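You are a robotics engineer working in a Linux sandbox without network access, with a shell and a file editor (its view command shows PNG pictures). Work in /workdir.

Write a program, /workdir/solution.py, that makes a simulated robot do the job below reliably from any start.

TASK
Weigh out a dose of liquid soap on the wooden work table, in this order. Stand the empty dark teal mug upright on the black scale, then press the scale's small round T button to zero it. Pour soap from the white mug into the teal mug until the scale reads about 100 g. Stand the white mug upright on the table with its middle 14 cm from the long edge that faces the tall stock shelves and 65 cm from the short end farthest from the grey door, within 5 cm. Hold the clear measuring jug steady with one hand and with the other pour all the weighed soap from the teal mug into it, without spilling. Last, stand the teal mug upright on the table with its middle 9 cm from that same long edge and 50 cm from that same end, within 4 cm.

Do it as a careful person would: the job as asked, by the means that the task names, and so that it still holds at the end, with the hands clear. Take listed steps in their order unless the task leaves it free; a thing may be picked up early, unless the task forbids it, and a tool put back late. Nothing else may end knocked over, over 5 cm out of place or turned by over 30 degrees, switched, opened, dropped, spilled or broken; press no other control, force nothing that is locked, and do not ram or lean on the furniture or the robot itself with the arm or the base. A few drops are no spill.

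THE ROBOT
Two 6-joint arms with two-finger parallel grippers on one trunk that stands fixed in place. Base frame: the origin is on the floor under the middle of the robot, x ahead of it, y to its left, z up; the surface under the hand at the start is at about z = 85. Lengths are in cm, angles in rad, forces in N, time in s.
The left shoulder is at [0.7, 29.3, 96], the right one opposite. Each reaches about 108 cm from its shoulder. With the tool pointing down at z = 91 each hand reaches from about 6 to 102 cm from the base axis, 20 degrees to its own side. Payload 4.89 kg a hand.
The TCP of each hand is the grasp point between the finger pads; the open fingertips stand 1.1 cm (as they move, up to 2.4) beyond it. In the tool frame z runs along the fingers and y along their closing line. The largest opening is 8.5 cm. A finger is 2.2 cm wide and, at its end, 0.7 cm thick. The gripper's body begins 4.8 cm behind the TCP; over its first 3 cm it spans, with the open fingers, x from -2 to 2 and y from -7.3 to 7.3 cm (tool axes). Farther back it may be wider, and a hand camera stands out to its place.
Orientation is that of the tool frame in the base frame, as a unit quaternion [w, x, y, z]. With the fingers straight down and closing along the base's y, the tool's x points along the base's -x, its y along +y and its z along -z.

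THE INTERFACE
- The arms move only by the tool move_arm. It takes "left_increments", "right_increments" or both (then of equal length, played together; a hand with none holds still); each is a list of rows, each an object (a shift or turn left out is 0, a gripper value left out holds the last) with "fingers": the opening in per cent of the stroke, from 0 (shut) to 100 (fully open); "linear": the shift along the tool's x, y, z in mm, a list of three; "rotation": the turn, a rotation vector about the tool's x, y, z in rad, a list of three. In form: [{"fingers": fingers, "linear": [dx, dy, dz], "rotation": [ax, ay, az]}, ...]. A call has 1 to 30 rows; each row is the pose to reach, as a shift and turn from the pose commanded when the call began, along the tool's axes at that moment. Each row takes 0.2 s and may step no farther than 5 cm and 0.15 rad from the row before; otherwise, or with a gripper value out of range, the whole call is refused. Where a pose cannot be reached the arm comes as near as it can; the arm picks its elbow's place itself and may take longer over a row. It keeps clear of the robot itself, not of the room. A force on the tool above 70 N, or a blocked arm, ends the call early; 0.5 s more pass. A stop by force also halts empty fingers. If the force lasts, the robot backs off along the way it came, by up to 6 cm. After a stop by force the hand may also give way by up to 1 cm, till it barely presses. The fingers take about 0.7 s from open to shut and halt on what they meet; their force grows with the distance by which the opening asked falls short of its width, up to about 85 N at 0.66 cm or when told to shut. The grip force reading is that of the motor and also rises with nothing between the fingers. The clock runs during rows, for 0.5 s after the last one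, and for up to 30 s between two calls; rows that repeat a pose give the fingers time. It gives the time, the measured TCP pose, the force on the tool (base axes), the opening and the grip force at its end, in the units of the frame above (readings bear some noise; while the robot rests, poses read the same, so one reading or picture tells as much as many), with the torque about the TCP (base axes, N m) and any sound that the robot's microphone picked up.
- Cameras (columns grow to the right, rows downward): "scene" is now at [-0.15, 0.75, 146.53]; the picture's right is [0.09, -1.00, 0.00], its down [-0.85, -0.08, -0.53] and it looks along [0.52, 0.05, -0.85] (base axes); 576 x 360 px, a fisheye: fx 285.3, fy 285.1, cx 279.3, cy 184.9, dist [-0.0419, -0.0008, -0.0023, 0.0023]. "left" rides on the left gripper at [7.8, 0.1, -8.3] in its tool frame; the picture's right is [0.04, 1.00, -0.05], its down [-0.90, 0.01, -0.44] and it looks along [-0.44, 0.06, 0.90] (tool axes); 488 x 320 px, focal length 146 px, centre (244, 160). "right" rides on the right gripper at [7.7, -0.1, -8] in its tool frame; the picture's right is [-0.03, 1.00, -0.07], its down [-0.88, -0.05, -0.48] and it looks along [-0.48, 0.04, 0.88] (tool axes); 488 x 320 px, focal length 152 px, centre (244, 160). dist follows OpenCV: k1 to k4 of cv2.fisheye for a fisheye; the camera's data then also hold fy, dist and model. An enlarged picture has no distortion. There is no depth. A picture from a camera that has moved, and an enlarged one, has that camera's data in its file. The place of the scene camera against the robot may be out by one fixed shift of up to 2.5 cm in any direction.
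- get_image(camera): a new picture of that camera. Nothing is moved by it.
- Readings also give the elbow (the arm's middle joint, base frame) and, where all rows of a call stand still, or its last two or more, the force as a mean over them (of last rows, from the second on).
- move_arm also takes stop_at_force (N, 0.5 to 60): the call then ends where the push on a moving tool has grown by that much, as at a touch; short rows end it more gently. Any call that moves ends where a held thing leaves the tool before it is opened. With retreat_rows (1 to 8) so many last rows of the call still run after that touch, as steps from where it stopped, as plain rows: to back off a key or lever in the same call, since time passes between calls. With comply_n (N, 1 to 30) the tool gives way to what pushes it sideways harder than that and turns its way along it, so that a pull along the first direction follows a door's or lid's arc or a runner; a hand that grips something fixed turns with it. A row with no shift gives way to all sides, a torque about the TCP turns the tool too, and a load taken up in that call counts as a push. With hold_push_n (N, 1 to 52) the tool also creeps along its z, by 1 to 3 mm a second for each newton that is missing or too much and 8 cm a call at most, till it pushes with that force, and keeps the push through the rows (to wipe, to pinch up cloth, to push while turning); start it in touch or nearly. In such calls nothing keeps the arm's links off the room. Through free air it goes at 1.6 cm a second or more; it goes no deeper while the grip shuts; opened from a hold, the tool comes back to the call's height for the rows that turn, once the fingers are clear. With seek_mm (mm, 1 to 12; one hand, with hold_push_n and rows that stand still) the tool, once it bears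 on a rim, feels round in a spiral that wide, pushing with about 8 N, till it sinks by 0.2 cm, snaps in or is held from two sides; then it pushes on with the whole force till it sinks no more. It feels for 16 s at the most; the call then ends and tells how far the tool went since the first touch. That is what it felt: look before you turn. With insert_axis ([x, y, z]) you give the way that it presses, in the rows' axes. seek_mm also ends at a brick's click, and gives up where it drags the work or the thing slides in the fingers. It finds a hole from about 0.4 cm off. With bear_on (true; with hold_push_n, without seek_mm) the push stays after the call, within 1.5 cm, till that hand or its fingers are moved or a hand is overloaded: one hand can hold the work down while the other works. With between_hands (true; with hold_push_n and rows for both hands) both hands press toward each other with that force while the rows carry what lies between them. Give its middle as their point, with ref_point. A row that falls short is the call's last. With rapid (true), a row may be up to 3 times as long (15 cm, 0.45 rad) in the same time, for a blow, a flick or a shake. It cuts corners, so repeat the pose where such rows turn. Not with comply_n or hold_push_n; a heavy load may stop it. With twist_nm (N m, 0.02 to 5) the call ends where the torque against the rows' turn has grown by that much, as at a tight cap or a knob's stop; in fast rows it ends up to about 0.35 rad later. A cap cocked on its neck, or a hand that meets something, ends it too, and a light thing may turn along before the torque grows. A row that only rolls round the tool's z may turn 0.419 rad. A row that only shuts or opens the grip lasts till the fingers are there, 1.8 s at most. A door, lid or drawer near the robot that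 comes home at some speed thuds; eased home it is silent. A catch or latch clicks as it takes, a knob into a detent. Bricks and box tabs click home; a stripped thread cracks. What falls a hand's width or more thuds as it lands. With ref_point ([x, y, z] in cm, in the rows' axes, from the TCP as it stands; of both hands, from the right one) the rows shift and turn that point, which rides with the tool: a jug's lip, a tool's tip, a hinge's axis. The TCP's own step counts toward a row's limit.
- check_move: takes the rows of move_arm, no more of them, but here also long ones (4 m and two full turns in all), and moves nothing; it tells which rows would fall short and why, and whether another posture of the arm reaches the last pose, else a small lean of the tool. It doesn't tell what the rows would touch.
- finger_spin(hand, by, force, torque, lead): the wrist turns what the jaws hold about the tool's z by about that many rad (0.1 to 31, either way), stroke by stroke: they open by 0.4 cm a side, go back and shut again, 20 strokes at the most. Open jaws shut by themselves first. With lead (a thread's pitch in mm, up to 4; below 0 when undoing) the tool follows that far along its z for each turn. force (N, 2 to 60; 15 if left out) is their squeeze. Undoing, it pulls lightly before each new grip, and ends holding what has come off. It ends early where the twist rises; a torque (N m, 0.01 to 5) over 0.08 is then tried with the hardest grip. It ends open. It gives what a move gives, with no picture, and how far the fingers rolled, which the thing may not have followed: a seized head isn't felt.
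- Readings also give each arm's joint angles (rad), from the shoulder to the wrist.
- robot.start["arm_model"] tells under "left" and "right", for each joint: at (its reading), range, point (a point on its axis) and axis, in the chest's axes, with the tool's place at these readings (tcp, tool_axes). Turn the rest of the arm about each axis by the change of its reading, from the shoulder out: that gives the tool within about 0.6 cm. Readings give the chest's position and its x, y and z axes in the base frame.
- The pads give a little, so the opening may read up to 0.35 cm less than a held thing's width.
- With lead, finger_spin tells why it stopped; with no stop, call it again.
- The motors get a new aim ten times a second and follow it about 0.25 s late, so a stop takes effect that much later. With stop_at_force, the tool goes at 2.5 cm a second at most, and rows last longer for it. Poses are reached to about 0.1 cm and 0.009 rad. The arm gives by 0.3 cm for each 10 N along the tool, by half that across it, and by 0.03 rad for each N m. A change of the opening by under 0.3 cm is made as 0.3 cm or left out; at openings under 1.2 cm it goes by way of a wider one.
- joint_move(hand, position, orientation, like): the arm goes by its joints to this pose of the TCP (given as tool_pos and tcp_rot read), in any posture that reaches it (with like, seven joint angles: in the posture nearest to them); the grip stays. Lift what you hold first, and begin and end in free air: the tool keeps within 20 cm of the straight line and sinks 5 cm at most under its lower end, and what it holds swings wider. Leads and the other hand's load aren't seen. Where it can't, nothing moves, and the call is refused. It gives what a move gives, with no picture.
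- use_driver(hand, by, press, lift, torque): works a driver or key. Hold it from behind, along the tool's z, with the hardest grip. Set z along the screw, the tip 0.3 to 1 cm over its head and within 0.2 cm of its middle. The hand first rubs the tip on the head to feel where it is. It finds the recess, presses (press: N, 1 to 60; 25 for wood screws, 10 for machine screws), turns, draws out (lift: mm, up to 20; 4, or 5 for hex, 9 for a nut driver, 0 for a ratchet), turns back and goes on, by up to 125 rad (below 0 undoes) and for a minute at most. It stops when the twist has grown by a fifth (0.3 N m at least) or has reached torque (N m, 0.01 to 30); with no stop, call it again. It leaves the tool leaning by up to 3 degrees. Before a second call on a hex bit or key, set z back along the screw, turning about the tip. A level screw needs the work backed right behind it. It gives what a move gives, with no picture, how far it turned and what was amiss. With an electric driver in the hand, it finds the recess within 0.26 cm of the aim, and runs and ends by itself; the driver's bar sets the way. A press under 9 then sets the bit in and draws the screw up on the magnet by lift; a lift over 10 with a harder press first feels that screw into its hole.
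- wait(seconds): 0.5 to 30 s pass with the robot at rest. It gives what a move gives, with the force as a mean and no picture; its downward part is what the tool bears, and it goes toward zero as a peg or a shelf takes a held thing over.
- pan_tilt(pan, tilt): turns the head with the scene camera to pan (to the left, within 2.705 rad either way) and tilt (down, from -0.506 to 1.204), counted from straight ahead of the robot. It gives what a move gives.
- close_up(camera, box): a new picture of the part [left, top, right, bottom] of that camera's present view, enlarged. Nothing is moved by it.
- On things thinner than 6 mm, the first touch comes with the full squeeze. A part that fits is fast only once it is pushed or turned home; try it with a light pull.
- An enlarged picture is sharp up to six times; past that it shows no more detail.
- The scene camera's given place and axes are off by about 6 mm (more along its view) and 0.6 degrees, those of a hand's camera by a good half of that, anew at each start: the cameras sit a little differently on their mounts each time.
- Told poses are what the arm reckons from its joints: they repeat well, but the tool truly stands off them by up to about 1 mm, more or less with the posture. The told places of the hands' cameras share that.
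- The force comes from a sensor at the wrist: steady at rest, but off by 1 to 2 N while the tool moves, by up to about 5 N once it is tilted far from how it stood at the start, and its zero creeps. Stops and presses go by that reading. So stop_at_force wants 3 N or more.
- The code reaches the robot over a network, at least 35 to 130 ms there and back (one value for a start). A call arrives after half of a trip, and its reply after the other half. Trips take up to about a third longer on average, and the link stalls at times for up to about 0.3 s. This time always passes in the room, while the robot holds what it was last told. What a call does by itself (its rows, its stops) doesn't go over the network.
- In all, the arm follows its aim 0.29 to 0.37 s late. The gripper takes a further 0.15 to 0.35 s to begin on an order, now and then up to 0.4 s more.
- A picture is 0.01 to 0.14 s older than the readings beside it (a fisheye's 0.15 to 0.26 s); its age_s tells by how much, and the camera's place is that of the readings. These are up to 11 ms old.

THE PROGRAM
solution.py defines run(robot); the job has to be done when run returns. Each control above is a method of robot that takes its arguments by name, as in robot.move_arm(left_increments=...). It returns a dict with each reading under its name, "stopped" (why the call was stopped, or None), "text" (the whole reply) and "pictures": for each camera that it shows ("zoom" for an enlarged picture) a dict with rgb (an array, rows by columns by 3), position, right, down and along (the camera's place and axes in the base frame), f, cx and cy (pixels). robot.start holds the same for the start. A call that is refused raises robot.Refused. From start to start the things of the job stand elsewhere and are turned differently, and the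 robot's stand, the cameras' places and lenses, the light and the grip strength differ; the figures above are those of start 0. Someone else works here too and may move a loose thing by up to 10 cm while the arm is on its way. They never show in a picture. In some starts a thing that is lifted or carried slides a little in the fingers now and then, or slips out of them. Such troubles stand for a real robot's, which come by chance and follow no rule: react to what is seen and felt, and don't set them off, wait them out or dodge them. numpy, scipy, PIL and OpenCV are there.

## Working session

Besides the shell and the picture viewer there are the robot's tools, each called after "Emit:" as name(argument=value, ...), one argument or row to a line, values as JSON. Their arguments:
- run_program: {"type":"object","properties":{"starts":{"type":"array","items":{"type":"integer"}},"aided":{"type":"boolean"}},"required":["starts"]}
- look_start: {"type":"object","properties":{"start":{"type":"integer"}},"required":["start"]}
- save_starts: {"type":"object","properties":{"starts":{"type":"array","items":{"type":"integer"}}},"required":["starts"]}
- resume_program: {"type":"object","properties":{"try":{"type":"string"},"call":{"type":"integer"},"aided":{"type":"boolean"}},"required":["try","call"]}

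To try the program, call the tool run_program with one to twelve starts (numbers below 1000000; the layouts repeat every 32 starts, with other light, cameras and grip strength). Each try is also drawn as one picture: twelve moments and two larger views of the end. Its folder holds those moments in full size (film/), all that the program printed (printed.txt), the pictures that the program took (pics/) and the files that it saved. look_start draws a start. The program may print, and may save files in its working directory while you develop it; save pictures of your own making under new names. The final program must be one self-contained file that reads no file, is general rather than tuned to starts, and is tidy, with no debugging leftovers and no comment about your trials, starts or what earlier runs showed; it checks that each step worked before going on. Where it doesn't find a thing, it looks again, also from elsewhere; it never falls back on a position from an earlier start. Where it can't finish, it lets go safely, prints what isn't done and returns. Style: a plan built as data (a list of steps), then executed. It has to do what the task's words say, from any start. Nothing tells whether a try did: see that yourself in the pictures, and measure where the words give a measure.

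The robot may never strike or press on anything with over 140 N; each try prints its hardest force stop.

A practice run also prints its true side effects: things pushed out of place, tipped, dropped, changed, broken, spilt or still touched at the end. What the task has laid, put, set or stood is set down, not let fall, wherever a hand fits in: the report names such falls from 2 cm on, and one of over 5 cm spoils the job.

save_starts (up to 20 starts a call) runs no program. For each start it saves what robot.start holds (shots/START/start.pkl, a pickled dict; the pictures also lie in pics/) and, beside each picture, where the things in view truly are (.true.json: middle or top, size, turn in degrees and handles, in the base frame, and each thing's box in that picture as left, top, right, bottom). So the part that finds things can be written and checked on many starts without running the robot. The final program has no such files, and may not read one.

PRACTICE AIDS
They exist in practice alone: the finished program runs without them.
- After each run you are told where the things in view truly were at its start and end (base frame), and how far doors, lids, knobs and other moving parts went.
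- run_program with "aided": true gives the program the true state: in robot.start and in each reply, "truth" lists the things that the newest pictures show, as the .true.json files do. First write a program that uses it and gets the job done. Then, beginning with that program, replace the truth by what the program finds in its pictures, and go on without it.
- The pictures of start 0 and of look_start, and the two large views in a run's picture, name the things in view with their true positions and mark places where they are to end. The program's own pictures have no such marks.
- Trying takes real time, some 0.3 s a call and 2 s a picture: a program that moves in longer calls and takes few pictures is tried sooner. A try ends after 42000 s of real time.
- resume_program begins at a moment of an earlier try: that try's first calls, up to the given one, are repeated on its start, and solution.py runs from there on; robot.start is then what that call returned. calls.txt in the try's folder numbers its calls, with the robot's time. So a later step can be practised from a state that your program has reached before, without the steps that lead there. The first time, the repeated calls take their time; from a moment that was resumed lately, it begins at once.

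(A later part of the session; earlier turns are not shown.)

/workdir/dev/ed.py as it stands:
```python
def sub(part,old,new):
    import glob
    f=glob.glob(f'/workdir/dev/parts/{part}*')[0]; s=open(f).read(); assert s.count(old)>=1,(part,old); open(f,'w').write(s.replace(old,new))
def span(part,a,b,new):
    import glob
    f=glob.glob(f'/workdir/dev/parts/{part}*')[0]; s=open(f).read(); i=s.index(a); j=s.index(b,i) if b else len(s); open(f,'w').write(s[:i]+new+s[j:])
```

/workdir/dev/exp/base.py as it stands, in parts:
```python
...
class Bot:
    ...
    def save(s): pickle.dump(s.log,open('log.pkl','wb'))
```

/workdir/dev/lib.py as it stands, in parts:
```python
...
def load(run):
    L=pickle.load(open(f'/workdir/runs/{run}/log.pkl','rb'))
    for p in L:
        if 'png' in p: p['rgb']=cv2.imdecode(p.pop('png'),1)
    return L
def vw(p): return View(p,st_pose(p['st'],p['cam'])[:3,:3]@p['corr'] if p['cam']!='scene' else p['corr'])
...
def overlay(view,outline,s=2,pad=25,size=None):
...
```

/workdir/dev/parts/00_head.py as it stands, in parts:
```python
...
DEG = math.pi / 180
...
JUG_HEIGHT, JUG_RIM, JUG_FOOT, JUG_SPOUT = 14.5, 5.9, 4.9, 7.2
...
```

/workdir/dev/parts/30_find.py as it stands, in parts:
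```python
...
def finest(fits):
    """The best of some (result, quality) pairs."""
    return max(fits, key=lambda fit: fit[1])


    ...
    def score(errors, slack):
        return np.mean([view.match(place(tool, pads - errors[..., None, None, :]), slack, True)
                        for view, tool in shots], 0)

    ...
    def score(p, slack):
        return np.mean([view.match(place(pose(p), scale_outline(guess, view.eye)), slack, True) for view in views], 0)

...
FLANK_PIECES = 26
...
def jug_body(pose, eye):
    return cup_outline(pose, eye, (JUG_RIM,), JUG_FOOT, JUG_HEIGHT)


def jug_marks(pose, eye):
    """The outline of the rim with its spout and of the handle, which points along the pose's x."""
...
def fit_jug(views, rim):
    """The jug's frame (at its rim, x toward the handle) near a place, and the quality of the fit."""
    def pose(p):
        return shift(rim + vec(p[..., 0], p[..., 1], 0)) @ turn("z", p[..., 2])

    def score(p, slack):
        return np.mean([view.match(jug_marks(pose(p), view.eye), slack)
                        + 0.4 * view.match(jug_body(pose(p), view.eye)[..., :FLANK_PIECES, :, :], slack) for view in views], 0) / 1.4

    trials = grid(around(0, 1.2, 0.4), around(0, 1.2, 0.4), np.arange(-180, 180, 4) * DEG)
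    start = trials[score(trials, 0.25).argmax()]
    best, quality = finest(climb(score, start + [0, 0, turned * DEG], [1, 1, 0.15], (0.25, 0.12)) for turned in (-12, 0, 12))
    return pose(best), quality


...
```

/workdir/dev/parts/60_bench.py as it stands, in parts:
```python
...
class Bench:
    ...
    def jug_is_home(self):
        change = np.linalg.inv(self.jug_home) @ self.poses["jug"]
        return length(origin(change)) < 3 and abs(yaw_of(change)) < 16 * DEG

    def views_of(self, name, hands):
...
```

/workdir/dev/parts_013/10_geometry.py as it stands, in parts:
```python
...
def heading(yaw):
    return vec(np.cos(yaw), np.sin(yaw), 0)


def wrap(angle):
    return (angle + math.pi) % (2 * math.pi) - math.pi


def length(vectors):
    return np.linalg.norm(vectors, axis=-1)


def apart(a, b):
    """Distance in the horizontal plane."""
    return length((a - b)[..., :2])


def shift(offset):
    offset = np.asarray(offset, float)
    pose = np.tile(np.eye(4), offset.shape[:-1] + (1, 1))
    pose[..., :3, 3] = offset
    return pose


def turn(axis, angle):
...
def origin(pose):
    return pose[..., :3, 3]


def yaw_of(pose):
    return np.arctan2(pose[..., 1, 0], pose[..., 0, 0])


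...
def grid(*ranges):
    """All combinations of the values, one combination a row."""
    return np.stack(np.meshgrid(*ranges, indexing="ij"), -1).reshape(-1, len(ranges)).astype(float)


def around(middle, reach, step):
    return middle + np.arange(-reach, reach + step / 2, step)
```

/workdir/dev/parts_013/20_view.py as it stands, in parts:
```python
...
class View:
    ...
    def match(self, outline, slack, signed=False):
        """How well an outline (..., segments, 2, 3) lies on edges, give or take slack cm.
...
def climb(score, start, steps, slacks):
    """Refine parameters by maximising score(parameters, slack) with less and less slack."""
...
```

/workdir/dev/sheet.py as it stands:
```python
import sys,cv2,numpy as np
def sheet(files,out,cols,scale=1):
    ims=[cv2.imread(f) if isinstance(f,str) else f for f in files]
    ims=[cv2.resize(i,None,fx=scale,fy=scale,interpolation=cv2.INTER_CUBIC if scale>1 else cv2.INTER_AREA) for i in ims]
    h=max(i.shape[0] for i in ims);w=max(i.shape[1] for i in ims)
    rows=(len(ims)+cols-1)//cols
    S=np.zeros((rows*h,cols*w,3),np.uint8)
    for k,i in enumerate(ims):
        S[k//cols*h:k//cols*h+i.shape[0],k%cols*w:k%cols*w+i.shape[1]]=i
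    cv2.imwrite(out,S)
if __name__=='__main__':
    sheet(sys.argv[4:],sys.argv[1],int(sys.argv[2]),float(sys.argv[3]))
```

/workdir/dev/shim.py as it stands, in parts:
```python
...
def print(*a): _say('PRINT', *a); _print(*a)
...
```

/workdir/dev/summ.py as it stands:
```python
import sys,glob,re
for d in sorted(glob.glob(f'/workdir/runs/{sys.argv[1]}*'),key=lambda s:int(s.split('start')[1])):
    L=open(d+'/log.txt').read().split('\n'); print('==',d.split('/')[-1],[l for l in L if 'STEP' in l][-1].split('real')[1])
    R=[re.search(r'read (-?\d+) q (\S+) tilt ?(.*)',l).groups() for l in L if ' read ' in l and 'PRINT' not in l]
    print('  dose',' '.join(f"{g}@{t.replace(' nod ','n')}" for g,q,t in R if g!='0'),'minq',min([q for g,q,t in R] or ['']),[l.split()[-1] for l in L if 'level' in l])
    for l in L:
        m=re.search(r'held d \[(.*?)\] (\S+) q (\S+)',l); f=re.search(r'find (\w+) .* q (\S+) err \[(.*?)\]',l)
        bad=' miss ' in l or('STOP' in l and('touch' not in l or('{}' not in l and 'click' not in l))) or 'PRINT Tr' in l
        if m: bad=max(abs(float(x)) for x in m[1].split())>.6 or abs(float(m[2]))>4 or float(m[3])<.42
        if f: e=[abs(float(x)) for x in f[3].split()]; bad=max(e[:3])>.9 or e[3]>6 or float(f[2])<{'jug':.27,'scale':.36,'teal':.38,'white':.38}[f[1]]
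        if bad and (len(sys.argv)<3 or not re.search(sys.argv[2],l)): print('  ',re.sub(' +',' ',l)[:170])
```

Emit:
run_program(
  starts=[65,71,72,73,74,75,76,77,78,79,96,97],
  aided=true,
)

```text
start 65: the program ran to its end; ended at 396 s after 231 calls; force stops 0; side effects: none; picture: runs/019_start65/film.png
truly, at the start (base frame, cm): tooth mug middle [80.2, 11.1, 88.9], turned -169.0 degrees; table scale pan top [60.6, 14.1, 85.8], turned -180.0 degrees; tooth mug middle [91.5, 5.0, 88.9], turned -97.0 degrees; work table top [123.8, 20.7, 84.0], turned -175.0 degrees; measuring jug middle [41.4, 13.1, 91.3], turned 85.0 degrees; table scale middle [60.6, 15.9, 84.9], turned -180.0 degrees; nail brush middle [38.7, -1.2, 85.8], turned -158.0 degrees
truly, at the end (base frame, cm): tooth mug middle [78.5, 21.4, 88.9], turned 25.0 degrees; table scale pan top [60.6, 14.1, 85.8], turned -180.0 degrees; tooth mug middle [94.2, 18.0, 88.9], turned -64.0 degrees; work table top [123.8, 20.7, 84.0], turned -175.0 degrees; measuring jug middle [41.3, 13.2, 91.3], turned 86.0 degrees
truly, parts that move: water softener tap turns from 0 (shut) to 90 (open) degrees: 0 at the start, 0 to 0 on the way, 0 at the end; table scale tare button slides from 0 (shut) to 2 (open) mm: -0 at the start, -0 to 0.9 on the way, -0 at the end; guest shampoo flip top turns from 0 (shut) to 150 (open) degrees: -0 at the start, -0 to -0 on the way, -0 at the end; plasters drawer slides from 0 (shut) to 272 (open) mm: 0 at the start, 0 to 0 on the way, 0 at the end; cloths drawer slides from 0 (shut) to 272 (open) mm: 0 at the start, 0 to 0 on the way, 0 at the end
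The job is done.

start 71: the program ran to its end; ended at 371 s after 223 calls; force stops 0; side effects: none; picture: runs/019_start71/film.png
truly, at the start (base frame, cm): tooth mug middle [89.8, 22.0, 90.2], turned 75.0 degrees; table scale pan top [64.6, 10.5, 87.0], turned -179.0 degrees; tooth mug middle [100.8, 1.9, 90.2], turned -169.0 degrees; work table top [127.8, 13.7, 85.2], turned -178.0 degrees; measuring jug middle [41.8, 15.0, 92.5], turned -84.0 degrees; nail brush middle [39.8, -0.3, 86.8], turned 178.0 degrees
truly, at the end (base frame, cm): tooth mug middle [82.7, 17.9, 90.2], turned 100.0 degrees; table scale pan top [64.7, 10.5, 87.0], turned -179.0 degrees; tooth mug middle [97.8, 13.4, 90.2], turned 180.0 degrees; work table top [127.8, 13.7, 85.2], turned -178.0 degrees; measuring jug middle [41.9, 15.0, 92.5], turned -83.0 degrees; bath thermometer middle [43.4, -24.0, 85.8], turned -169.0 degrees
truly, parts that move: water softener tap turns from 0 (shut) to 90 (open) degrees: 0 at the start, 0 to 0 on the way, 0 at the end; table scale tare button slides from 0 (shut) to 2 (open) mm: -0 at the start, -0 to 1.2 on the way, -0 at the end; cloths drawer slides from 0 (shut) to 272 (open) mm: 0 at the start, 0 to 0 on the way, 0 at the end; plasters drawer slides from 0 (shut) to 272 (open) mm: 0 at the start, 0 to 0 on the way, 0 at the end; guest shampoo flip top turns from 0 (shut) to 150 (open) degrees: -0 at the start, -0 to -0 on the way, -0 at the end
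The job is done.

start 72: the program ran to its end; ended at 439 s after 237 calls; force stops 0; side effects: none; picture: runs/019_start72/film.png
truly, at the start (base frame, cm): tooth mug middle [85.5, -5.3, 90.5], turned 68.0 degrees; table scale pan top [67.9, -1.9, 87.4], turned 169.0 degrees; tooth mug middle [97.5, -29.5, 90.5], turned 82.0 degrees; work table top [129.1, -7.1, 85.6], turned 175.0 degrees; measuring jug middle [45.1, 7.5, 92.8], turned 76.0 degrees; nail brush middle [43.7, -10.2, 87.4], turned -176.0 degrees; bath thermometer middle [43.4, -27.1, 86.2], turned 179.0 degrees
truly, at the end (base frame, cm): tooth mug middle [84.9, 2.5, 90.5], turned -55.0 degrees; table scale pan top [67.9, -1.9, 87.4], turned 169.0 degrees; tooth mug middle [99.3, -4.0, 90.5], turned 137.0 degrees; work table top [129.1, -7.1, 85.6], turned 175.0 degrees; measuring jug middle [45.0, 7.6, 92.8], turned 78.0 degrees; water softener tap middle [80.5, -42.5, 109.1], turned to 0.0 degrees (shut 0.0, open 90.0); bath thermometer middle [43.4, -27.1, 86.2], turned 179.0 degrees
truly, parts that move: water softener tap turns from 0 (shut) to 90 (open) degrees: 0 at the start, 0 to 0 on the way, 0 at the end; guest shampoo flip top turns from 0 (shut) to 150 (open) degrees: -0 at the start, -0 to -0 on the way, -0 at the end; table scale tare button slides from 0 (shut) to 2 (open) mm: -0 at the start, -0 to -0 on the way, -0 at the end; plasters drawer slides from 0 (shut) to 272 (open) mm: 0 at the start, 0 to 0 on the way, 0 at the end; cloths drawer slides from 0 (shut) to 272 (open) mm: 0 at the start, 0 to 0 on the way, 0 at the end
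The job is done.

start 73: the program ran to its end; ended at 393 s after 234 calls; force stops 0; side effects: none; picture: runs/019_start73/film.png
truly, at the start (base frame, cm): tooth mug middle [83.9, 7.5, 89.5], turned -107.0 degrees; table scale pan top [63.9, 7.4, 86.4], turned -176.0 degrees; tooth mug middle [95.3, -7.3, 89.5], turned 149.0 degrees; work table top [126.7, 9.6, 84.6], turned -179.0 degrees; measuring jug middle [43.1, 9.8, 91.8], turned -14.0 degrees; nail brush middle [46.0, -8.2, 86.4], turned 130.0 degrees; bath thermometer middle [39.8, -16.8, 85.2], turned -167.0 degrees; water softener tap middle [81.2, -25.7, 108.1], turned to 0.0 degrees (shut 0.0, open 90.0); blue cleaning cloth middle [60.0, -11.8, 84.7], its own corners [[67.7, -4.3, 84.7], [52.9, -4.3, 84.7], [52.5, -19.0, 84.7], [67.2, -19.0, 84.7]], 100% lying open; guest shampoo flip top middle [76.0, -14.3, 92.4], turned to -0.0 degrees (shut 0.0, open 150.0)
truly, at the end (base frame, cm): tooth mug middle [82.0, 13.9, 89.5], turned -141.0 degrees; table scale pan top [63.9, 7.4, 86.4], turned -176.0 degrees; tooth mug middle [97.1, 9.3, 89.5], turned 149.0 degrees; work table top [126.7, 9.6, 84.6], turned -179.0 degrees; measuring jug middle [43.2, 9.9, 91.8], turned -13.0 degrees
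truly, parts that move: water softener tap turns from 0 (shut) to 90 (open) degrees: 0 at the start, 0 to 0 on the way, 0 at the end; guest shampoo flip top turns from 0 (shut) to 150 (open) degrees: -0 at the start, -0 to -0 on the way, -0 at the end; table scale tare button slides from 0 (shut) to 2 (open) mm: -0 at the start, -0 to 2 on the way, -0 at the end; cloths drawer slides from 0 (shut) to 272 (open) mm: 0 at the start, 0 to 0 on the way, 0 at the end; plasters drawer slides from 0 (shut) to 272 (open) mm: 0 at the start, 0 to 0 on the way, 0 at the end
The job is done.

start 74: the program ran to its end; ended at 431 s after 241 calls; force stops 0; side effects: none; picture: runs/019_start74/film.png
truly, at the start (base frame, cm): tooth mug middle [86.3, 7.1, 90.7], turned 29.0 degrees; table scale pan top [64.8, -1.7, 87.6], turned 179.0 degrees; tooth mug middle [92.0, -24.0, 90.7], turned -66.0 degrees; work table top [125.9, -4.0, 85.8], turned 178.0 degrees; measuring jug middle [40.0, -0.9, 93.1], turned 178.0 degrees; nail brush middle [36.9, -11.3, 87.6], turned 162.0 degrees; bath thermometer middle [43.9, -27.4, 86.4], turned -176.0 degrees; table scale middle [64.8, 0.1, 86.7], turned 179.0 degrees
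truly, at the end (base frame, cm): tooth mug middle [81.1, 3.0, 90.7], turned 40.0 degrees; table scale pan top [64.8, -1.7, 87.6], turned 179.0 degrees; tooth mug middle [96.0, -2.7, 90.7], turned -29.0 degrees; work table top [125.9, -4.0, 85.8], turned 178.0 degrees; measuring jug middle [40.0, -0.8, 93.1], turned 177.0 degrees; bath thermometer middle [43.9, -27.4, 86.4], turned -176.0 degrees; water softener tap middle [81.0, -39.9, 109.3], turned to 0.0 degrees (shut 0.0, open 90.0)
truly, parts that move: water softener tap turns from 0 (shut) to 90 (open) degrees: 0 at the start, 0 to 0 on the way, 0 at the end; table scale tare button slides from 0 (shut) to 2 (open) mm: -0 at the start, -0 to 0.8 on the way, -0 at the end; guest shampoo flip top turns from 0 (shut) to 150 (open) degrees: -0 at the start, -0 to -0 on the way, -0 at the end; cloths drawer slides from 0 (shut) to 272 (open) mm: 0 at the start, 0 to 0 on the way, 0 at the end; plasters drawer slides from 0 (shut) to 272 (open) mm: 0 at the start, 0 to 0 on the way, 0 at the end
The job is done.

start 75: the program ran to its end; ended at 539 s after 295 calls; force stops 0; side effects: none; picture: runs/019_start75/film.png
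truly, at the start (base frame, cm): tooth mug middle [77.9, 9.6, 89.2], turned -56.0 degrees; table scale pan top [58.5, 7.0, 86.1], turned -179.0 degrees; table scale tare button middle [52.8, 17.3, 86.2], slid to -0.0 (shut 0.0, open 0.2); tooth mug middle [92.9, -14.5, 89.2], turned -95.0 degrees; work table top [121.6, 8.0, 84.3], turned -180.0 degrees; measuring jug middle [36.2, 12.0, 91.6], turned 131.0 degrees; water softener tap middle [74.0, -31.0, 107.8], turned to 0.0 degrees (shut 0.0, open 90.0); guest shampoo flip top middle [68.8, -15.7, 92.0], turned to -0.0 degrees (shut 0.0, open 150.0); blue cleaning cloth middle [54.5, -12.4, 84.4], its own corners [[62.3, -5.0, 84.4], [47.6, -4.7, 84.4], [46.9, -19.4, 84.4], [61.6, -19.7, 84.4]], 100% lying open; guest shampoo bottle middle [68.8, -15.9, 87.9], turned -177.0 degrees; nail brush middle [37.0, -11.5, 86.1], turned 174.0 degrees; bath thermometer middle [38.1, -25.2, 84.9], turned -168.0 degrees; face cream lid middle [76.7, -9.9, 88.3], turned -180.0 degrees; water softener middle [76.2, -34.6, 101.1], turned -150.0 degrees; face cream jar middle [76.7, -9.9, 86.4], turned -180.0 degrees; table scale middle [58.5, 8.8, 85.2], turned -179.0 degrees
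truly, at the end (base frame, cm): tooth mug middle [76.8, 12.7, 89.2], turned -95.0 degrees; table scale pan top [58.5, 7.0, 86.1], turned -179.0 degrees; tooth mug middle [92.1, 8.1, 89.2], turned -110.0 degrees; work table top [121.6, 8.0, 84.3], turned -180.0 degrees; measuring jug middle [36.3, 12.0, 91.6], turned 132.0 degrees; water softener tap middle [74.0, -31.0, 107.8], turned to 0.0 degrees (shut 0.0, open 90.0)
truly, parts that move: table scale tare button slides from 0 (shut) to 2 (open) mm: -0 at the start, -0 to 1.5 on the way, -0 at the end; water softener tap turns from 0 (shut) to 90 (open) degrees: 0 at the start, 0 to 0 on the way, 0 at the end; guest shampoo flip top turns from 0 (shut) to 150 (open) degrees: -0 at the start, -0 to -0 on the way, -0 at the end; soap press lever turns from 100 (shut) to 0 (open) degrees: 100 at the start, 100 to 100 on the way, 100 at the end; cloths drawer slides from 0 (shut) to 272 (open) mm: 0 at the start, 0 to 0 on the way, 0 at the end; plasters drawer slides from 0 (shut) to 272 (open) mm: 0 at the start, 0 to 0 on the way, 0 at the end
Trouble while trying to hold the jug and pour the soap into it: the measuring jug seems to have been moved.
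The job is done.

start 76: the program ran to its end; ended at 425 s after 242 calls; force stops 0; side effects: none; picture: runs/019_start76/film.png
truly, at the start (base frame, cm): tooth mug middle [72.4, -3.9, 90.7], turned 148.0 degrees; table scale pan top [56.3, -6.6, 87.6], turned 178.0 degrees; tooth mug middle [98.7, -15.5, 90.7], turned 18.0 degrees; work table top [118.8, -10.6, 85.8], turned 175.0 degrees; measuring jug middle [37.3, 2.5, 93.0], turned 1.0 degrees; nail brush middle [37.1, -15.4, 87.6], turned -135.0 degrees
truly, at the end (base frame, cm): tooth mug middle [74.3, -2.1, 90.7], turned 140.0 degrees; table scale pan top [56.3, -6.6, 87.6], turned 178.0 degrees; tooth mug middle [88.9, -8.7, 90.7], turned -8.0 degrees; work table top [118.8, -10.6, 85.8], turned 175.0 degrees; measuring jug middle [37.3, 2.5, 93.0], turned 1.0 degrees; water softener tap middle [71.2, -45.8, 109.3], turned to 0.0 degrees (shut 0.0, open 90.0); water softener middle [68.0, -48.6, 102.5], turned 130.0 degrees; guest shampoo flip top middle [65.1, -30.8, 94.1], turned to -0.0 degrees (shut 0.0, open 150.0); bath thermometer middle [30.3, -34.1, 86.4], turned -133.0 degrees
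truly, parts that move: water softener tap turns from 0 (shut) to 90 (open) degrees: 0 at the start, 0 to 0 on the way, 0 at the end; table scale tare button slides from 0 (shut) to 2 (open) mm: -0 at the start, -0 to 0.9 on the way, -0 at the end; guest shampoo flip top turns from 0 (shut) to 150 (open) degrees: -0 at the start, -0 to -0 on the way, -0 at the end; plasters drawer slides from 0 (shut) to 272 (open) mm: 0 at the start, 0 to 0 on the way, 0 at the end; cloths drawer slides from 0 (shut) to 272 (open) mm: 0 at the start, 0 to 0 on the way, 0 at the end; soap press lever turns from 100 (shut) to 0 (open) degrees: 100 at the start, 100 to 100 on the way, 100 at the end
The job is done.

start 77: the program ran to its end; ended at 435 s after 242 calls; force stops 0; side effects: none; picture: runs/019_start77/film.png
truly, at the start (base frame, cm): tooth mug middle [92.1, 0.8, 90.9], turned -126.0 degrees; table scale pan top [66.6, -0.7, 87.8], turned 174.0 degrees; tooth mug middle [97.2, -18.8, 90.9], turned -12.0 degrees; work table top [129.1, -5.4, 86.0], turned 174.0 degrees; measuring jug middle [46.1, 7.3, 93.2], turned 7.0 degrees; nail brush middle [44.1, -6.1, 87.7], turned 168.0 degrees; bath thermometer middle [39.4, -31.1, 86.6], turned 156.0 degrees; water softener tap middle [78.6, -36.1, 109.5], turned to 0.0 degrees (shut 0.0, open 90.0); blue cleaning cloth middle [60.1, -18.0, 86.1], its own corners [[68.7, -11.5, 86.1], [54.1, -9.6, 86.1], [51.8, -24.1, 86.1], [66.4, -26.1, 86.1]], 100% lying open
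truly, at the end (base frame, cm): tooth mug middle [83.1, 4.4, 90.9], turned 163.0 degrees; table scale pan top [66.6, -0.7, 87.8], turned 174.0 degrees; tooth mug middle [99.6, -2.2, 90.9], turned 35.0 degrees; work table top [129.1, -5.4, 86.0], turned 174.0 degrees; measuring jug middle [46.1, 7.3, 93.2], turned 7.0 degrees; water softener tap middle [78.6, -36.1, 109.5], turned to 0.0 degrees (shut 0.0, open 90.0); bath thermometer middle [39.4, -31.1, 86.6], turned 156.0 degrees
truly, parts that move: water softener tap turns from 0 (shut) to 90 (open) degrees: 0 at the start, 0 to 0 on the way, 0 at the end; guest shampoo flip top turns from 0 (shut) to 150 (open) degrees: -0 at the start, -0 to -0 on the way, -0 at the end; table scale tare button slides from 0 (shut) to 2 (open) mm: -0 at the start, -0 to 0.9 on the way, -0 at the end; cloths drawer slides from 0 (shut) to 272 (open) mm: 0 at the start, 0 to 0 on the way, 0 at the end; plasters drawer slides from 0 (shut) to 272 (open) mm: 0 at the start, 0 to 0 on the way, 0 at the end
The job is done.

start 78: the program ran to its end; ended at 410 s after 236 calls; force stops 0; side effects: none; picture: runs/019_start78/film.png
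truly, at the start (base frame, cm): tooth mug middle [89.9, 20.9, 89.4], turned 54.0 degrees; table scale pan top [65.8, 10.9, 86.3], turned 178.0 degrees; tooth mug middle [94.2, -4.1, 89.4], turned -137.0 degrees; work table top [127.9, 13.6, 84.5], turned -178.0 degrees; measuring jug middle [42.8, 7.7, 91.7], turned -21.0 degrees; nail brush middle [40.0, -2.1, 86.2], turned 172.0 degrees; bath thermometer middle [48.2, -17.0, 85.1], turned -160.0 degrees
truly, at the end (base frame, cm): tooth mug middle [82.4, 16.4, 89.4], turned 41.0 degrees; table scale pan top [65.8, 10.9, 86.3], turned 178.0 degrees; tooth mug middle [97.6, 12.1, 89.4], turned -129.0 degrees; work table top [127.9, 13.6, 84.5], turned -178.0 degrees; measuring jug middle [42.8, 7.7, 91.7], turned -22.0 degrees
truly, parts that move: water softener tap turns from 0 (shut) to 90 (open) degrees: 0 at the start, 0 to 0 on the way, 0 at the end; table scale tare button slides from 0 (shut) to 2 (open) mm: -0 at the start, -0 to 0.5 on the way, -0 at the end; cloths drawer slides from 0 (shut) to 272 (open) mm: 0 at the start, 0 to 0 on the way, 0 at the end; plasters drawer slides from 0 (shut) to 272 (open) mm: 0 at the start, 0 to 0 on the way, 0 at the end; guest shampoo flip top turns from 0 (shut) to 150 (open) degrees: -0 at the start, -0 to -0 on the way, -0 at the end
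The job is done.

start 79: the program ran to its end; ended at 563 s after 312 calls; force stops 0; side effects: none; picture: runs/019_start79/film.png
truly, at the start (base frame, cm): tooth mug middle [86.7, 16.0, 89.9], turned -98.0 degrees; table scale pan top [65.8, 8.5, 86.8], turned 173.0 degrees; tooth mug middle [95.9, -6.1, 89.9], turned -42.0 degrees; work table top [128.1, 7.0, 85.0], turned 179.0 degrees; measuring jug middle [44.1, 12.9, 92.3], turned 15.0 degrees; nail brush middle [45.9, -2.3, 86.9], turned -169.0 degrees; bath thermometer middle [38.6, -14.4, 85.6], turned -161.0 degrees
truly, at the end (base frame, cm): tooth mug middle [83.2, 13.1, 89.9], turned -116.0 degrees; table scale pan top [65.8, 8.5, 86.8], turned 173.0 degrees; table scale tare button middle [61.6, 19.5, 86.9], slid to -0.0 (shut 0.0, open 0.2); tooth mug middle [97.9, 7.7, 89.9], turned -57.0 degrees; work table top [128.1, 7.0, 85.0], turned 179.0 degrees; measuring jug middle [44.2, 12.9, 92.3], turned 14.0 degrees; water softener tap middle [80.2, -30.3, 108.5], turned to 0.0 degrees (shut 0.0, open 90.0)
truly, parts that move: water softener tap turns from 0 (shut) to 90 (open) degrees: 0 at the start, 0 to 0 on the way, 0 at the end; guest shampoo flip top turns from 0 (shut) to 150 (open) degrees: -0 at the start, -0 to -0 on the way, -0 at the end; table scale tare button slides from 0 (shut) to 2 (open) mm: -0 at the start, -0 to 2 on the way, -0 at the end; cloths drawer slides from 0 (shut) to 272 (open) mm: 0 at the start, 0 to 0 on the way, 0 at the end; plasters drawer slides from 0 (shut) to 272 (open) mm: 0 at the start, 0 to 0 on the way, 0 at the end
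Trouble while trying to make sure that the jug stands where it stood: the fingers are not on the jug's handle.
Trouble while trying to make sure that the jug stands where it stood: the fingers are not on the jug's handle.
Trouble while trying to make sure that the jug stands where it stood: the fingers are not on the jug's handle.
Trouble while trying to make sure that the jug stands where it stood: the fingers are not on the jug's handle.
Not done: make sure that the jug stands where it stood; make sure that the white mug is still at its place; make sure that the teal mug is still at its place; bring the hands clear.

start 96: the program ran to its end; ended at 423 s after 241 calls; force stops 0; side effects: none; picture: runs/019_start96/film.png
truly, at the start (base frame, cm): tooth mug middle [85.9, 6.0, 89.9], turned 46.0 degrees; table scale pan top [66.1, -1.6, 86.8], turned 173.0 degrees; tooth mug middle [100.9, -11.9, 89.9], turned -68.0 degrees; work table top [128.6, -4.7, 85.0], turned 176.0 degrees; measuring jug middle [44.5, 1.5, 92.2], turned -70.0 degrees; nail brush middle [39.3, -9.3, 86.6], turned 122.0 degrees
truly, at the end (base frame, cm): tooth mug middle [84.2, 3.7, 89.9], turned 65.0 degrees; table scale pan top [66.1, -1.6, 86.8], turned 173.0 degrees; tooth mug middle [98.7, -2.6, 89.9], turned -15.0 degrees; work table top [128.6, -4.7, 85.0], turned 176.0 degrees; measuring jug middle [44.4, 1.5, 92.2], turned -71.0 degrees
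truly, parts that move: table scale tare button slides from 0 (shut) to 2 (open) mm: -0 at the start, -0 to 2 on the way, -0 at the end; water softener tap turns from 0 (shut) to 90 (open) degrees: 0 at the start, 0 to 0 on the way, 0 at the end; guest shampoo flip top turns from 0 (shut) to 150 (open) degrees: -0 at the start, -0 to -0 on the way, -0 at the end; plasters drawer slides from 0 (shut) to 272 (open) mm: 0 at the start, 0 to 0 on the way, 0 at the end; cloths drawer slides from 0 (shut) to 272 (open) mm: 0 at the start, 0 to 0 on the way, 0 at the end
The job is done.

start 97: the program ran to its end; ended at 388 s after 219 calls; force stops 0; side effects: none; picture: runs/019_start97/film.png
truly, at the start (base frame, cm): tooth mug middle [80.2, 11.1, 88.9], turned -169.0 degrees; table scale pan top [60.6, 14.1, 85.8], turned -180.0 degrees; table scale tare button middle [55.0, 24.5, 85.9], slid to -0.0 (shut 0.0, open 0.2); tooth mug middle [91.5, 5.0, 88.9], turned -97.0 degrees; work table top [123.8, 20.7, 84.0], turned -175.0 degrees; measuring jug middle [41.4, 13.1, 91.3], turned 85.0 degrees; nail brush middle [38.7, -1.2, 85.8], turned -158.0 degrees; bath thermometer middle [41.7, -19.5, 84.6], turned 170.0 degrees; blue cleaning cloth middle [58.5, -5.0, 84.1], its own corners [[65.7, 3.0, 84.1], [51.0, 2.1, 84.1], [51.5, -12.6, 84.1], [66.3, -11.7, 84.1]], 100% lying open; water softener tap middle [82.9, -17.2, 107.5], turned to 0.0 degrees (shut 0.0, open 90.0); guest shampoo flip top middle [73.4, -6.5, 91.6], turned to -0.0 degrees (shut 0.0, open 150.0); guest shampoo bottle middle [73.4, -6.6, 87.6], turned 180.0 degrees
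truly, at the end (base frame, cm): tooth mug middle [78.4, 22.0, 88.9], turned 25.0 degrees; table scale pan top [60.6, 14.1, 85.8], turned -180.0 degrees; tooth mug middle [93.9, 18.4, 88.9], turned -67.0 degrees; work table top [123.8, 20.7, 84.0], turned -175.0 degrees; measuring jug middle [41.3, 13.2, 91.3], turned 87.0 degrees
truly, parts that move: table scale tare button slides from 0 (shut) to 2 (open) mm: -0 at the start, -0 to 0.5 on the way, -0 at the end; water softener tap turns from 0 (shut) to 90 (open) degrees: 0 at the start, 0 to 0 on the way, 0 at the end; guest shampoo flip top turns from 0 (shut) to 150 (open) degrees: -0 at the start, -0 to -0 on the way, -0 at the end; plasters drawer slides from 0 (shut) to 272 (open) mm: 0 at the start, 0 to 0 on the way, 0 at the end; cloths drawer slides from 0 (shut) to 272 (open) mm: 0 at the start, 0 to 0 on the way, 0 at the end
The job is done.
```

```bash
cd /workdir && python dev/summ.py 019 ' miss ' | grep -v dose | cut -c1-150; python dev/summ.py 019 | grep dose | sed -E 's/.* ([0-9]+@[^ ]+ [0-9]+@[^ ]+ minq.*)/\1/' | tr '\n' '|'; python dev/t_moved.py 019 | grep -v '\[\]' | cut -c1-200
```

```text
== 019_start65  4167 cpu 50
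   186 261.1 p101 find jug 2 [41.26 11.5 98.93] q 0.26 err [-0.03 -0.26 0.38 0.15]
   189 265.4 p103 find jug 2 [41.23 11.48 98.93] q 0.26 err [-0.05 -0.27 0.38 0.43]
== 019_start71  4151 cpu 49
    13 26.0 p4 find white 4 [100.47 2.27 95.18] q 0.36 err [-0.33 0.37 0.08 0. ]
   179 248.8 p97 find jug 2 [41.94 16.71 99.88] q 0.24 err [ 0.28 0.36 0.13 -1.65]
== 019_start72  4314 cpu 50
   192 302.6 p101 find jug 2 [ 44.77 6.23 100.41] q 0.27 err [ 0. 0.04 0.36 143.48]
== 019_start73  4366 cpu 51
    41 59.8 p25 find scale 2 [63.93 9.47 86.35] q 0.34 err [ 0.16 0.27 -0.05 0.14]
== 019_start74  4225 cpu 49
   199 309.7 p105 find jug 2 [ 41.89 -1. 100.31] q 0.18 err [ 0.54 -0.05 -0.04 0.21]
   202 314.2 p107 find jug 2 [ 41.89 -0.91 100.31] q 0.18 err [ 0.54 0.04 -0.04 0.46]
== 019_start75  4765 cpu 64
    34 49.2 p22 held d [ 0.15 0.04 -0.63] 0.0 q 0.75 err [-0.01 -0.02 0.23 0. ]
   191 268.1 p104 held d [ 0.06 -0.15 -0.7 ] 0.0 q 0.67 err [0.02 0.04 0.17 0. ]
   200 289.7 p107 find jug 2 [41.28 8.27 99.67] q 0.19 err [-0.31 0.09 0.82 -0.71]
   200 289.7 p107 PRINT Trouble while trying to hold the jug and pour the soap into it: the measuring jug seems to have been moved.
   222 336.3 p119 find jug 2 [41.54 8.13 99.67] q 0.24 err [-0.05 -0.05 0.82 -0.79]
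   225 340.8 p121 find jug 2 [41.58 8.08 99.67] q 0.24 err [-0.01 -0.1 0.82 -0.35]
   246 384.9 p131 held d [ 0.04 -0.13 -0.68] 0.0 q 0.67 err [-0.01 0.1 0.19 0. ]
== 019_start76  4486 cpu 51
== 019_start77  4377 cpu 64
== 019_start78  4293 cpu 52
== 019_start79  4352 cpu 94
   214 383.9 p110 find jug 1 [42.91 12.15 99.55] q 0.35 err [ 0.02 -0.42 0. -92.56]
   239 422.4 p123 find jug 1 [42.9 12.15 99.55] q 0.35 err [ 0.01 -0.43 0. -92.49]
   247 434.8 p129 find jug 2 [42.88 12.21 99.55] q 0.22 err [-0.02 -0.37 0. -0.27]
   249 441.5 p129 PRINT Trouble while trying to make sure that the jug stands where it stood: the fingers are not on the jug's handle.
   257 451.4 p134 find jug 1 [42.91 12.15 99.55] q 0.35 err [ 0.02 -0.42 0. -92.57]
   263 463.0 p138 find jug 2 [42.76 12.26 99.55] q 0.23 err [-0.13 -0.31 0. -0.43]
   266 467.4 p140 find jug 2 [42.87 12.27 99.55] q 0.21 err [-0.02 -0.3 0. -0.63]
   268 474.1 p140 PRINT Trouble while trying to make sure that the jug stands where it stood: the fingers are not on the jug's handle.
   277 487.6 p145 find jug 1 [42.91 12.15 99.55] q 0.35 err [ 0.02 -0.42 0. -92.77]
   288 511.4 p151 PRINT Trouble while trying to make sure that the jug stands where it stood: the fingers are not on the jug's handle.
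   297 525.8 p156 find jug 1 [42.9 12.15 99.55] q 0.35 err [ 0.01 -0.42 0. -92.63]
   306 542.2 p162 find jug 2 [42.86 12.3 99.55] q 0.27 err [ -0.03 -0.28 0. -93.54]
   308 549.2 p162 PRINT Trouble while trying to make sure that the jug stands where it stood: the fingers are not on the jug's handle.
== 019_start96  4275 cpu 50
    41 61.4 p25 find scale 2 [65.9 0.02 86.79] q 0.33 err [-0.5 -0.16 -0.01 -2.75]
== 019_start97  4148 cpu 49
98@71.3n1 98@0.0 minq 0.93 ['1.1']|101@73.4 106@0.0 minq 0.94 ['0.5']|98@71.5n1 98@0.0 minq 0.94 ['0.5']|98@74.7n1 98@0.0 minq 0.91 ['0.9']|98@76.3n1 98@0.0 minq 0.95 ['0.4']|98@73.0n1 99@0.0 minq 0.92 ['0.5']|98@75.2n1 99@0.0 minq 0.89 ['0.4']|99@76.3n1 99@0.0 minq 0.87 ['0.4']|99@72.6n1 99@0.0 minq 0.94 ['0.3']|102@68.6n11 102@0.0 minq 0.91 ['0.3']|98@77.3n1 98@0.0 minq 0.93 ['0.5']|98@67.9n10 99@0.0 minq 0.94 ['0.7']|019_start75 ['p106 t290 measuring jug [36.2 12.  91.6] -> [40.7  9.2 91.6]']
019_start78 ['p20 t45 mug now [95.9 15.6 89.4] (8.0)  bring take close_in inspect_mug']
```

```bash
cd /workdir && grep "find jug" runs/019_start79/log.txt | head -9 | cut -c1-110; cat > dev/t_jugyaw.py <<'E'
exec(open('/workdir/dev/lib.py').read())
L=load('019_start79'); rim=np.array([42.9,12.15,99.55])
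ims=[]
for i,yaw in ((17,15),(110,14),(110,-78)):
    v=vw(L[i]); pose=shift(rim)@turn('z',yaw*DEG); ims.append(overlay(v,np.concatenate([jug_marks(pose,v.eye)]),3,60,450))
sheet(ims,'pics/a.png',3,1.0)
E
python dev/t_jugyaw.py; sed -n '/^class View/,/^def segments/p' dev/parts/20_view.py | sed -n '/def match/,$p'; grep -n "HANDLE_EDGE =\|FLANK_PIECES =" -A1 dev/parts/30_find.py
```

```text
 21   25.6 p12    find jug 1 [42.76 12.16 99.55] q 0.37 err [-0.03 -0.4   0.    0.32]
 26   25.6 p17    find jug 1 [42.73 12.14 99.55] q 0.4 err [-0.07 -0.41  0.    0.43]
 53   76.3 p32    find jug 1 [42.73 12.13 99.55] q 0.4 err [-0.07 -0.42  0.    0.47]
 71  100.0 p43    find jug 1 [42.73 12.14 99.55] q 0.4 err [-0.07 -0.41  0.    0.47]
158  220.6 p87    find jug 1 [42.74 12.13 99.55] q 0.4 err [-0.06 -0.42  0.    0.49]
174  254.7 p95    find jug 2 [42.66 12.16 99.55] q 0.38 err [-0.13 -0.39  0.    0.58]
177  259.1 p97    find jug 2 [42.72 12.2  99.55] q 0.39 err [-0.08 -0.35  0.    0.51]
214  383.9 p110   find jug 1 [42.91 12.15 99.55] q 0.35 err [  0.02  -0.42   0.   -92.56]
239  422.4 p123   find jug 1 [42.9  12.15 99.55] q 0.35 err [  0.01  -0.43   0.   -92.49]
    def match(self, outline, slack, signed=False):
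        """How well an outline (..., segments, 2, 3) lies on edges, give or take slack cm.

        A signed outline has the brighter side on its left, seen from the camera.
        """
        ends = self.project(outline)
        run = ends[..., 1, :] - ends[..., 0, :]
        x, y = np.moveaxis(run / (length(run)[..., None] + 1e-9), -1, 0)
        expected = vec(y, -x) if signed else vec(y * y - x * x, -2 * x * y)
        sigma = slack * self.pixels_per_cm(outline.reshape(-1, 3).mean(0))
        found = sample(self.field(sigma, signed), ends.mean(-2))
        return (found * expected).sum(-1).mean(-1)


def segments(points):
123:FLANK_PIECES = 26
124-
--
235:HANDLE_EDGE = [(6.2, 0, -1.0), (8.3, 0, -0.9), (9.2, 0, -2.0), (9.3, 0, -4.0), (9.1, 0, -7.0), (8.8, 0, -10.0)]
236-
```

View /workdir/pics/a.png

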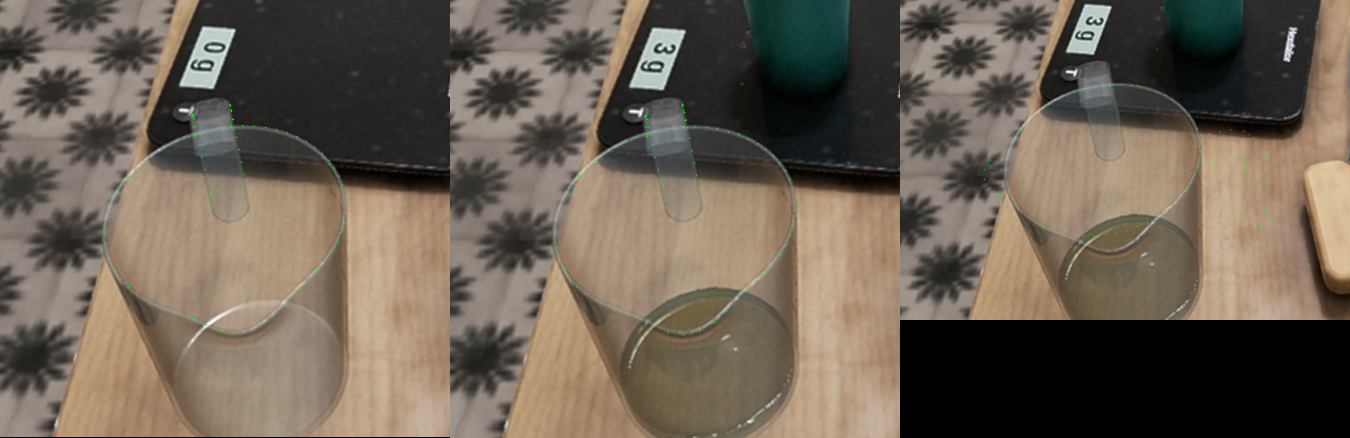

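```bash
cd /workdir && cat > dev/t_jugset.py <<'E'
exec(open('/workdir/dev/lib.py').read())
S=[]
for d in sorted(glob.glob('/workdir/runs/01[239]_*')):
    L=pickle.load(open(d+'/log.pkl','rb')); sets=[]
    for i,p in enumerate(L[:-4]):
        if p['cam']=='scene' and 'look_round overview' in p['tag'] and L[i+1]['cam']=='left':
            t=[x for x in L[i+4]['st']['truth'] if x['name']=='measuring jug'][0]
            sets.append((d[-11:],i,[L[i+4],L[i+1],L[i+2]],t,p['table']))
    S+=sets[:1]+sets[-1:]
pickle.dump(S,open('/tmp/jugset.pkl','wb')); print(len(S))
E
python dev/t_jugset.py; cat > dev/t_jugyaw.py <<'E'
exec(open('/workdir/dev/lib.py').read())
S=pickle.load(open('/tmp/jugset.pkl','rb'))
Y=np.arange(-180,180,2)*DEG; out=[]
for run,i,P,t,table in S:
    for p in P:
        if 'png' in p: p['rgb']=cv2.imdecode(p.pop('png'),1)
    V=[vw(p) for p in P]; yaw=t['yaw']*DEG
    rim=np.array(t['centre'])-1.35*heading(yaw); rim[2]=table[2,3]+JUG_HEIGHT
    G=grid(around(0,.8,.2),around(0,.8,.2),[0])
    poses=shift(rim+G)[:,None]@turn('z',yaw+Y)
    out.append([[ (v.match(jug_marks(poses,v.eye),s)+.4*v.match(jug_body(poses,v.eye)[...,:FLANK_PIECES,:,:],s))/1.4 for s in (.25,.12,.06)] for v in V])
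np.save('/tmp/jugsc.npy',np.array(out,dtype=np.float32))
E
time python dev/t_jugyaw.py; cat > dev/t_jugm.py <<'E'
import numpy as np
A=np.load('/tmp/jugsc.npy'); Y=np.arange(-180,180,2); np.set_printoptions(precision=3,suppress=True,linewidth=200)
def rep(n,s):
    s=s.max(1); m=s[:,abs(Y)<=4].max(1)-s[:,abs(Y)>=20].max(1); m2=s[:,abs(Y)<=4].max(1)-s[:,(abs(Y)>=8)&(abs(Y)<20)].max(1); print(n,'far',np.sort(m)[:6],np.median(m).round(3),'near',np.sort(m2)[:4])
for k,sl in enumerate((.25,.12,.06)):
    for n,w in (('scene',[1,0,0]),('left',[0,1,0]),('right',[0,0,1]),('all',[1/3]*3),('211',[.5,.25,.25])):
        rep(f'{sl} {n}',np.tensordot(A[:,:,k],w,(1,0)))
E
python dev/t_jugm.py
```

```text
68
0.25 scene far [0.013 0.013 0.014 0.015 0.016 0.018] 0.044 near [0.015 0.016 0.018 0.018]
0.25 left far [-0.059 -0.053 -0.037 -0.035 -0.033 -0.032] 0.012 near [-0.028 -0.028 -0.025 -0.021]
0.25 right far [-0.044 -0.044 -0.041 -0.036 -0.032 -0.032] 0.014 near [-0.03  -0.025 -0.019 -0.011]
0.25 all far [0.002 0.002 0.004 0.01  0.012 0.013] 0.032 near [-0.008 -0.007 -0.003 -0.003]
0.25 211 far [0.006 0.008 0.009 0.017 0.017 0.019] 0.039 near [0.    0.003 0.003 0.006]
0.12 scene far [0.026 0.03  0.033 0.034 0.034 0.036] 0.07 near [0.018 0.02  0.025 0.027]
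0.12 left far [-0.059 -0.053 -0.035 -0.035 -0.032 -0.032] 0.014 near [-0.03  -0.027 -0.021 -0.02 ]
0.12 right far [-0.044 -0.044 -0.041 -0.036 -0.032 -0.032] 0.014 near [-0.028 -0.025 -0.019 -0.011]
0.12 all far [-0.     0.005  0.005  0.007  0.023  0.025] 0.041 near [-0.011 -0.005 -0.004  0.001]
0.12 211 far [0.012 0.013 0.015 0.016 0.03  0.031] 0.052 near [0.002 0.008 0.008 0.011]
0.06 scene far [0.017 0.029 0.031 0.038 0.04  0.041] 0.077 near [0.005 0.022 0.024 0.026]
0.06 left far [-0.059 -0.053 -0.035 -0.035 -0.032 -0.032] 0.014 near [-0.03  -0.027 -0.021 -0.02 ]
0.06 right far [-0.044 -0.044 -0.041 -0.036 -0.032 -0.032] 0.014 near [-0.028 -0.025 -0.019 -0.011]
0.06 all far [-0.007  0.004  0.005  0.008  0.024  0.026] 0.046 near [-0.017 -0.003 -0.002 -0.   ]
0.06 211 far [0.016 0.017 0.019 0.021 0.029 0.031] 0.057 near [0.004 0.01  0.012 0.013]
real	7m34.633s
user	6m59.091s
sys	0m37.717s
```

```bash
cd /workdir && python - <<'E'
exec(open('/workdir/dev/ed.py').read())
sub('30_find','''    trials = grid(around(0, 1.2, 0.4), around(0, 1.2, 0.4), np.arange(-180, 180, 4) * DEG)
    start = trials[score(trials, 0.25).argmax()]
    best, quality = finest(climb(score, start + [0, 0, turned * DEG], [1, 1, 0.15], (0.25, 0.12)) for turned in (-12, 0, 12))
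''','''    best = np.zeros(3)
    for reach, step, slack in ((1.2, 0.4, 0.25), (0.6, 0.2, 0.12)):
        trials = grid(around(best[0], reach, step), around(best[1], reach, step), np.arange(-180, 180, 10 * step) * DEG)
        best = trials[score(trials, slack).argmax()]
    best, quality = climb(score, best, [1, 1, 0.15], (0.12,))
''')
sub('60_bench','''        change = np.linalg.inv(self.jug_home) @ self.poses["jug"]
        return length(origin(change)) < 3 and abs(yaw_of(change)) < 16 * DEG
''','''        """Whether the jug stands as at first. Its handle is faint, so a turn counts only along with a shift."""
        change = np.linalg.inv(self.jug_home) @ self.poses["jug"]
        return length(origin(change)) < (3 if abs(yaw_of(change)) < 16 * DEG else 1)
''')
E
cat > dev/t_jugyaw2.py <<'E'
exec(open('/workdir/dev/lib.py').read())
S=pickle.load(open('/tmp/jugset.pkl','rb')); E=[]; u=np.random.default_rng(0).uniform
for run,i,P,t,table in S:
    p=P[0]
    if 'png' in p: p['rgb']=cv2.imdecode(p.pop('png'),1)
    v=vw(p); yaw=t['yaw']*DEG
    rim=np.array(t['centre'])-1.35*heading(yaw); rim[2]=table[2,3]+JUG_HEIGHT
    for k in range(3):
        pose,q=fit_jug([v],rim+[u(-.7,.7),u(-.7,.7),0]); E.append((apart(origin(pose),rim),abs(wrap(yaw_of(pose)-yaw))/DEG,q))
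E=np.array(E); print(E.max(0),E.min(0),np.sort(E[:,1])[-5:])
E
time python dev/t_jugyaw2.py; sed -n '/PRINT Trouble/,/STEP hold/p' runs/019_start75/log.txt | grep -E "BEGIN|jug|STOP|fingers" | cut -c1-130 | head -24
```

```text
[1.06 3.13 0.46] [0.07 0.   0.33] [2.62 3.02 3.05 3.08 3.13]
200  289.7 p107 PRINT Trouble while trying to hold the jug and pour the soap into it: the measuring jug seems to have been moved.
205  309.2 p108 BEGIN put the teal mug down right [58.98  6.93 98.66] y165 p55  cost 0.06 best 0.06
208  315.1 p109 STOP stopped in row 15 (right hand): touch {} [[-1.0, 1.0, 1.0]]
209  316.9 p109   fingers right 100 8.52 0.1
217  326.5 p115   find jug 1 [41.5   8.07 99.67] q 0.43 err [-0.09 -0.11  0.82 -0.22]
220  336.3 p117 BEGIN take the jug's handle left [ 34.97  15.64 104.64] y-49 p85  cost 0.01 best 0.01
222  336.3 p119   find jug 2 [41.54  8.13 99.67] q 0.24 err [-0.05 -0.05  0.82 -0.79]
225  340.8 p121   find jug 2 [41.58  8.08 99.67] q 0.24 err [-0.01 -0.1   0.82 -0.35]
227  348.2 p121   fingers left 18 2.2 25.0
229  354.6 p121 STOP stopped in row 14 (left hand): touch {} [[-1.0, 1.0, 1.0]]
230  356.8 p121   fingers left 100 8.48 0.1
238  367.7 p126   find jug 1 [37.2  10.92 99.67] q 0.38 err [-0.01 -0.08  0.82  0.98]
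241  379.4 p128 BEGIN grip the teal mug right [ 57.36   1.97 100.12] y79 p55  cost 1.13 best 1.11
248  389.3 p131   fingers right 60 6.92 24.8
251  398.4 p132 BEGIN pour right [ 28.54   1.43 115.13] y111 p54 [45. 66.] cost 0.87 best 0.55
252  405.2 p132 BEGIN take the jug's handle left [ 28.16  20.93 103.52] y-48 p59  cost 0.09 best 0.09
255  413.2 p132   fingers left 18 2.2 24.7
275  488.1 p138   fingers left 100 8.52 0.1
276  491.2 p138 STEP hold the jug and pour the soap into it True real 4696 cpu 60
real	2m21.858s
user	2m17.504s
sys	0m5.188s
```

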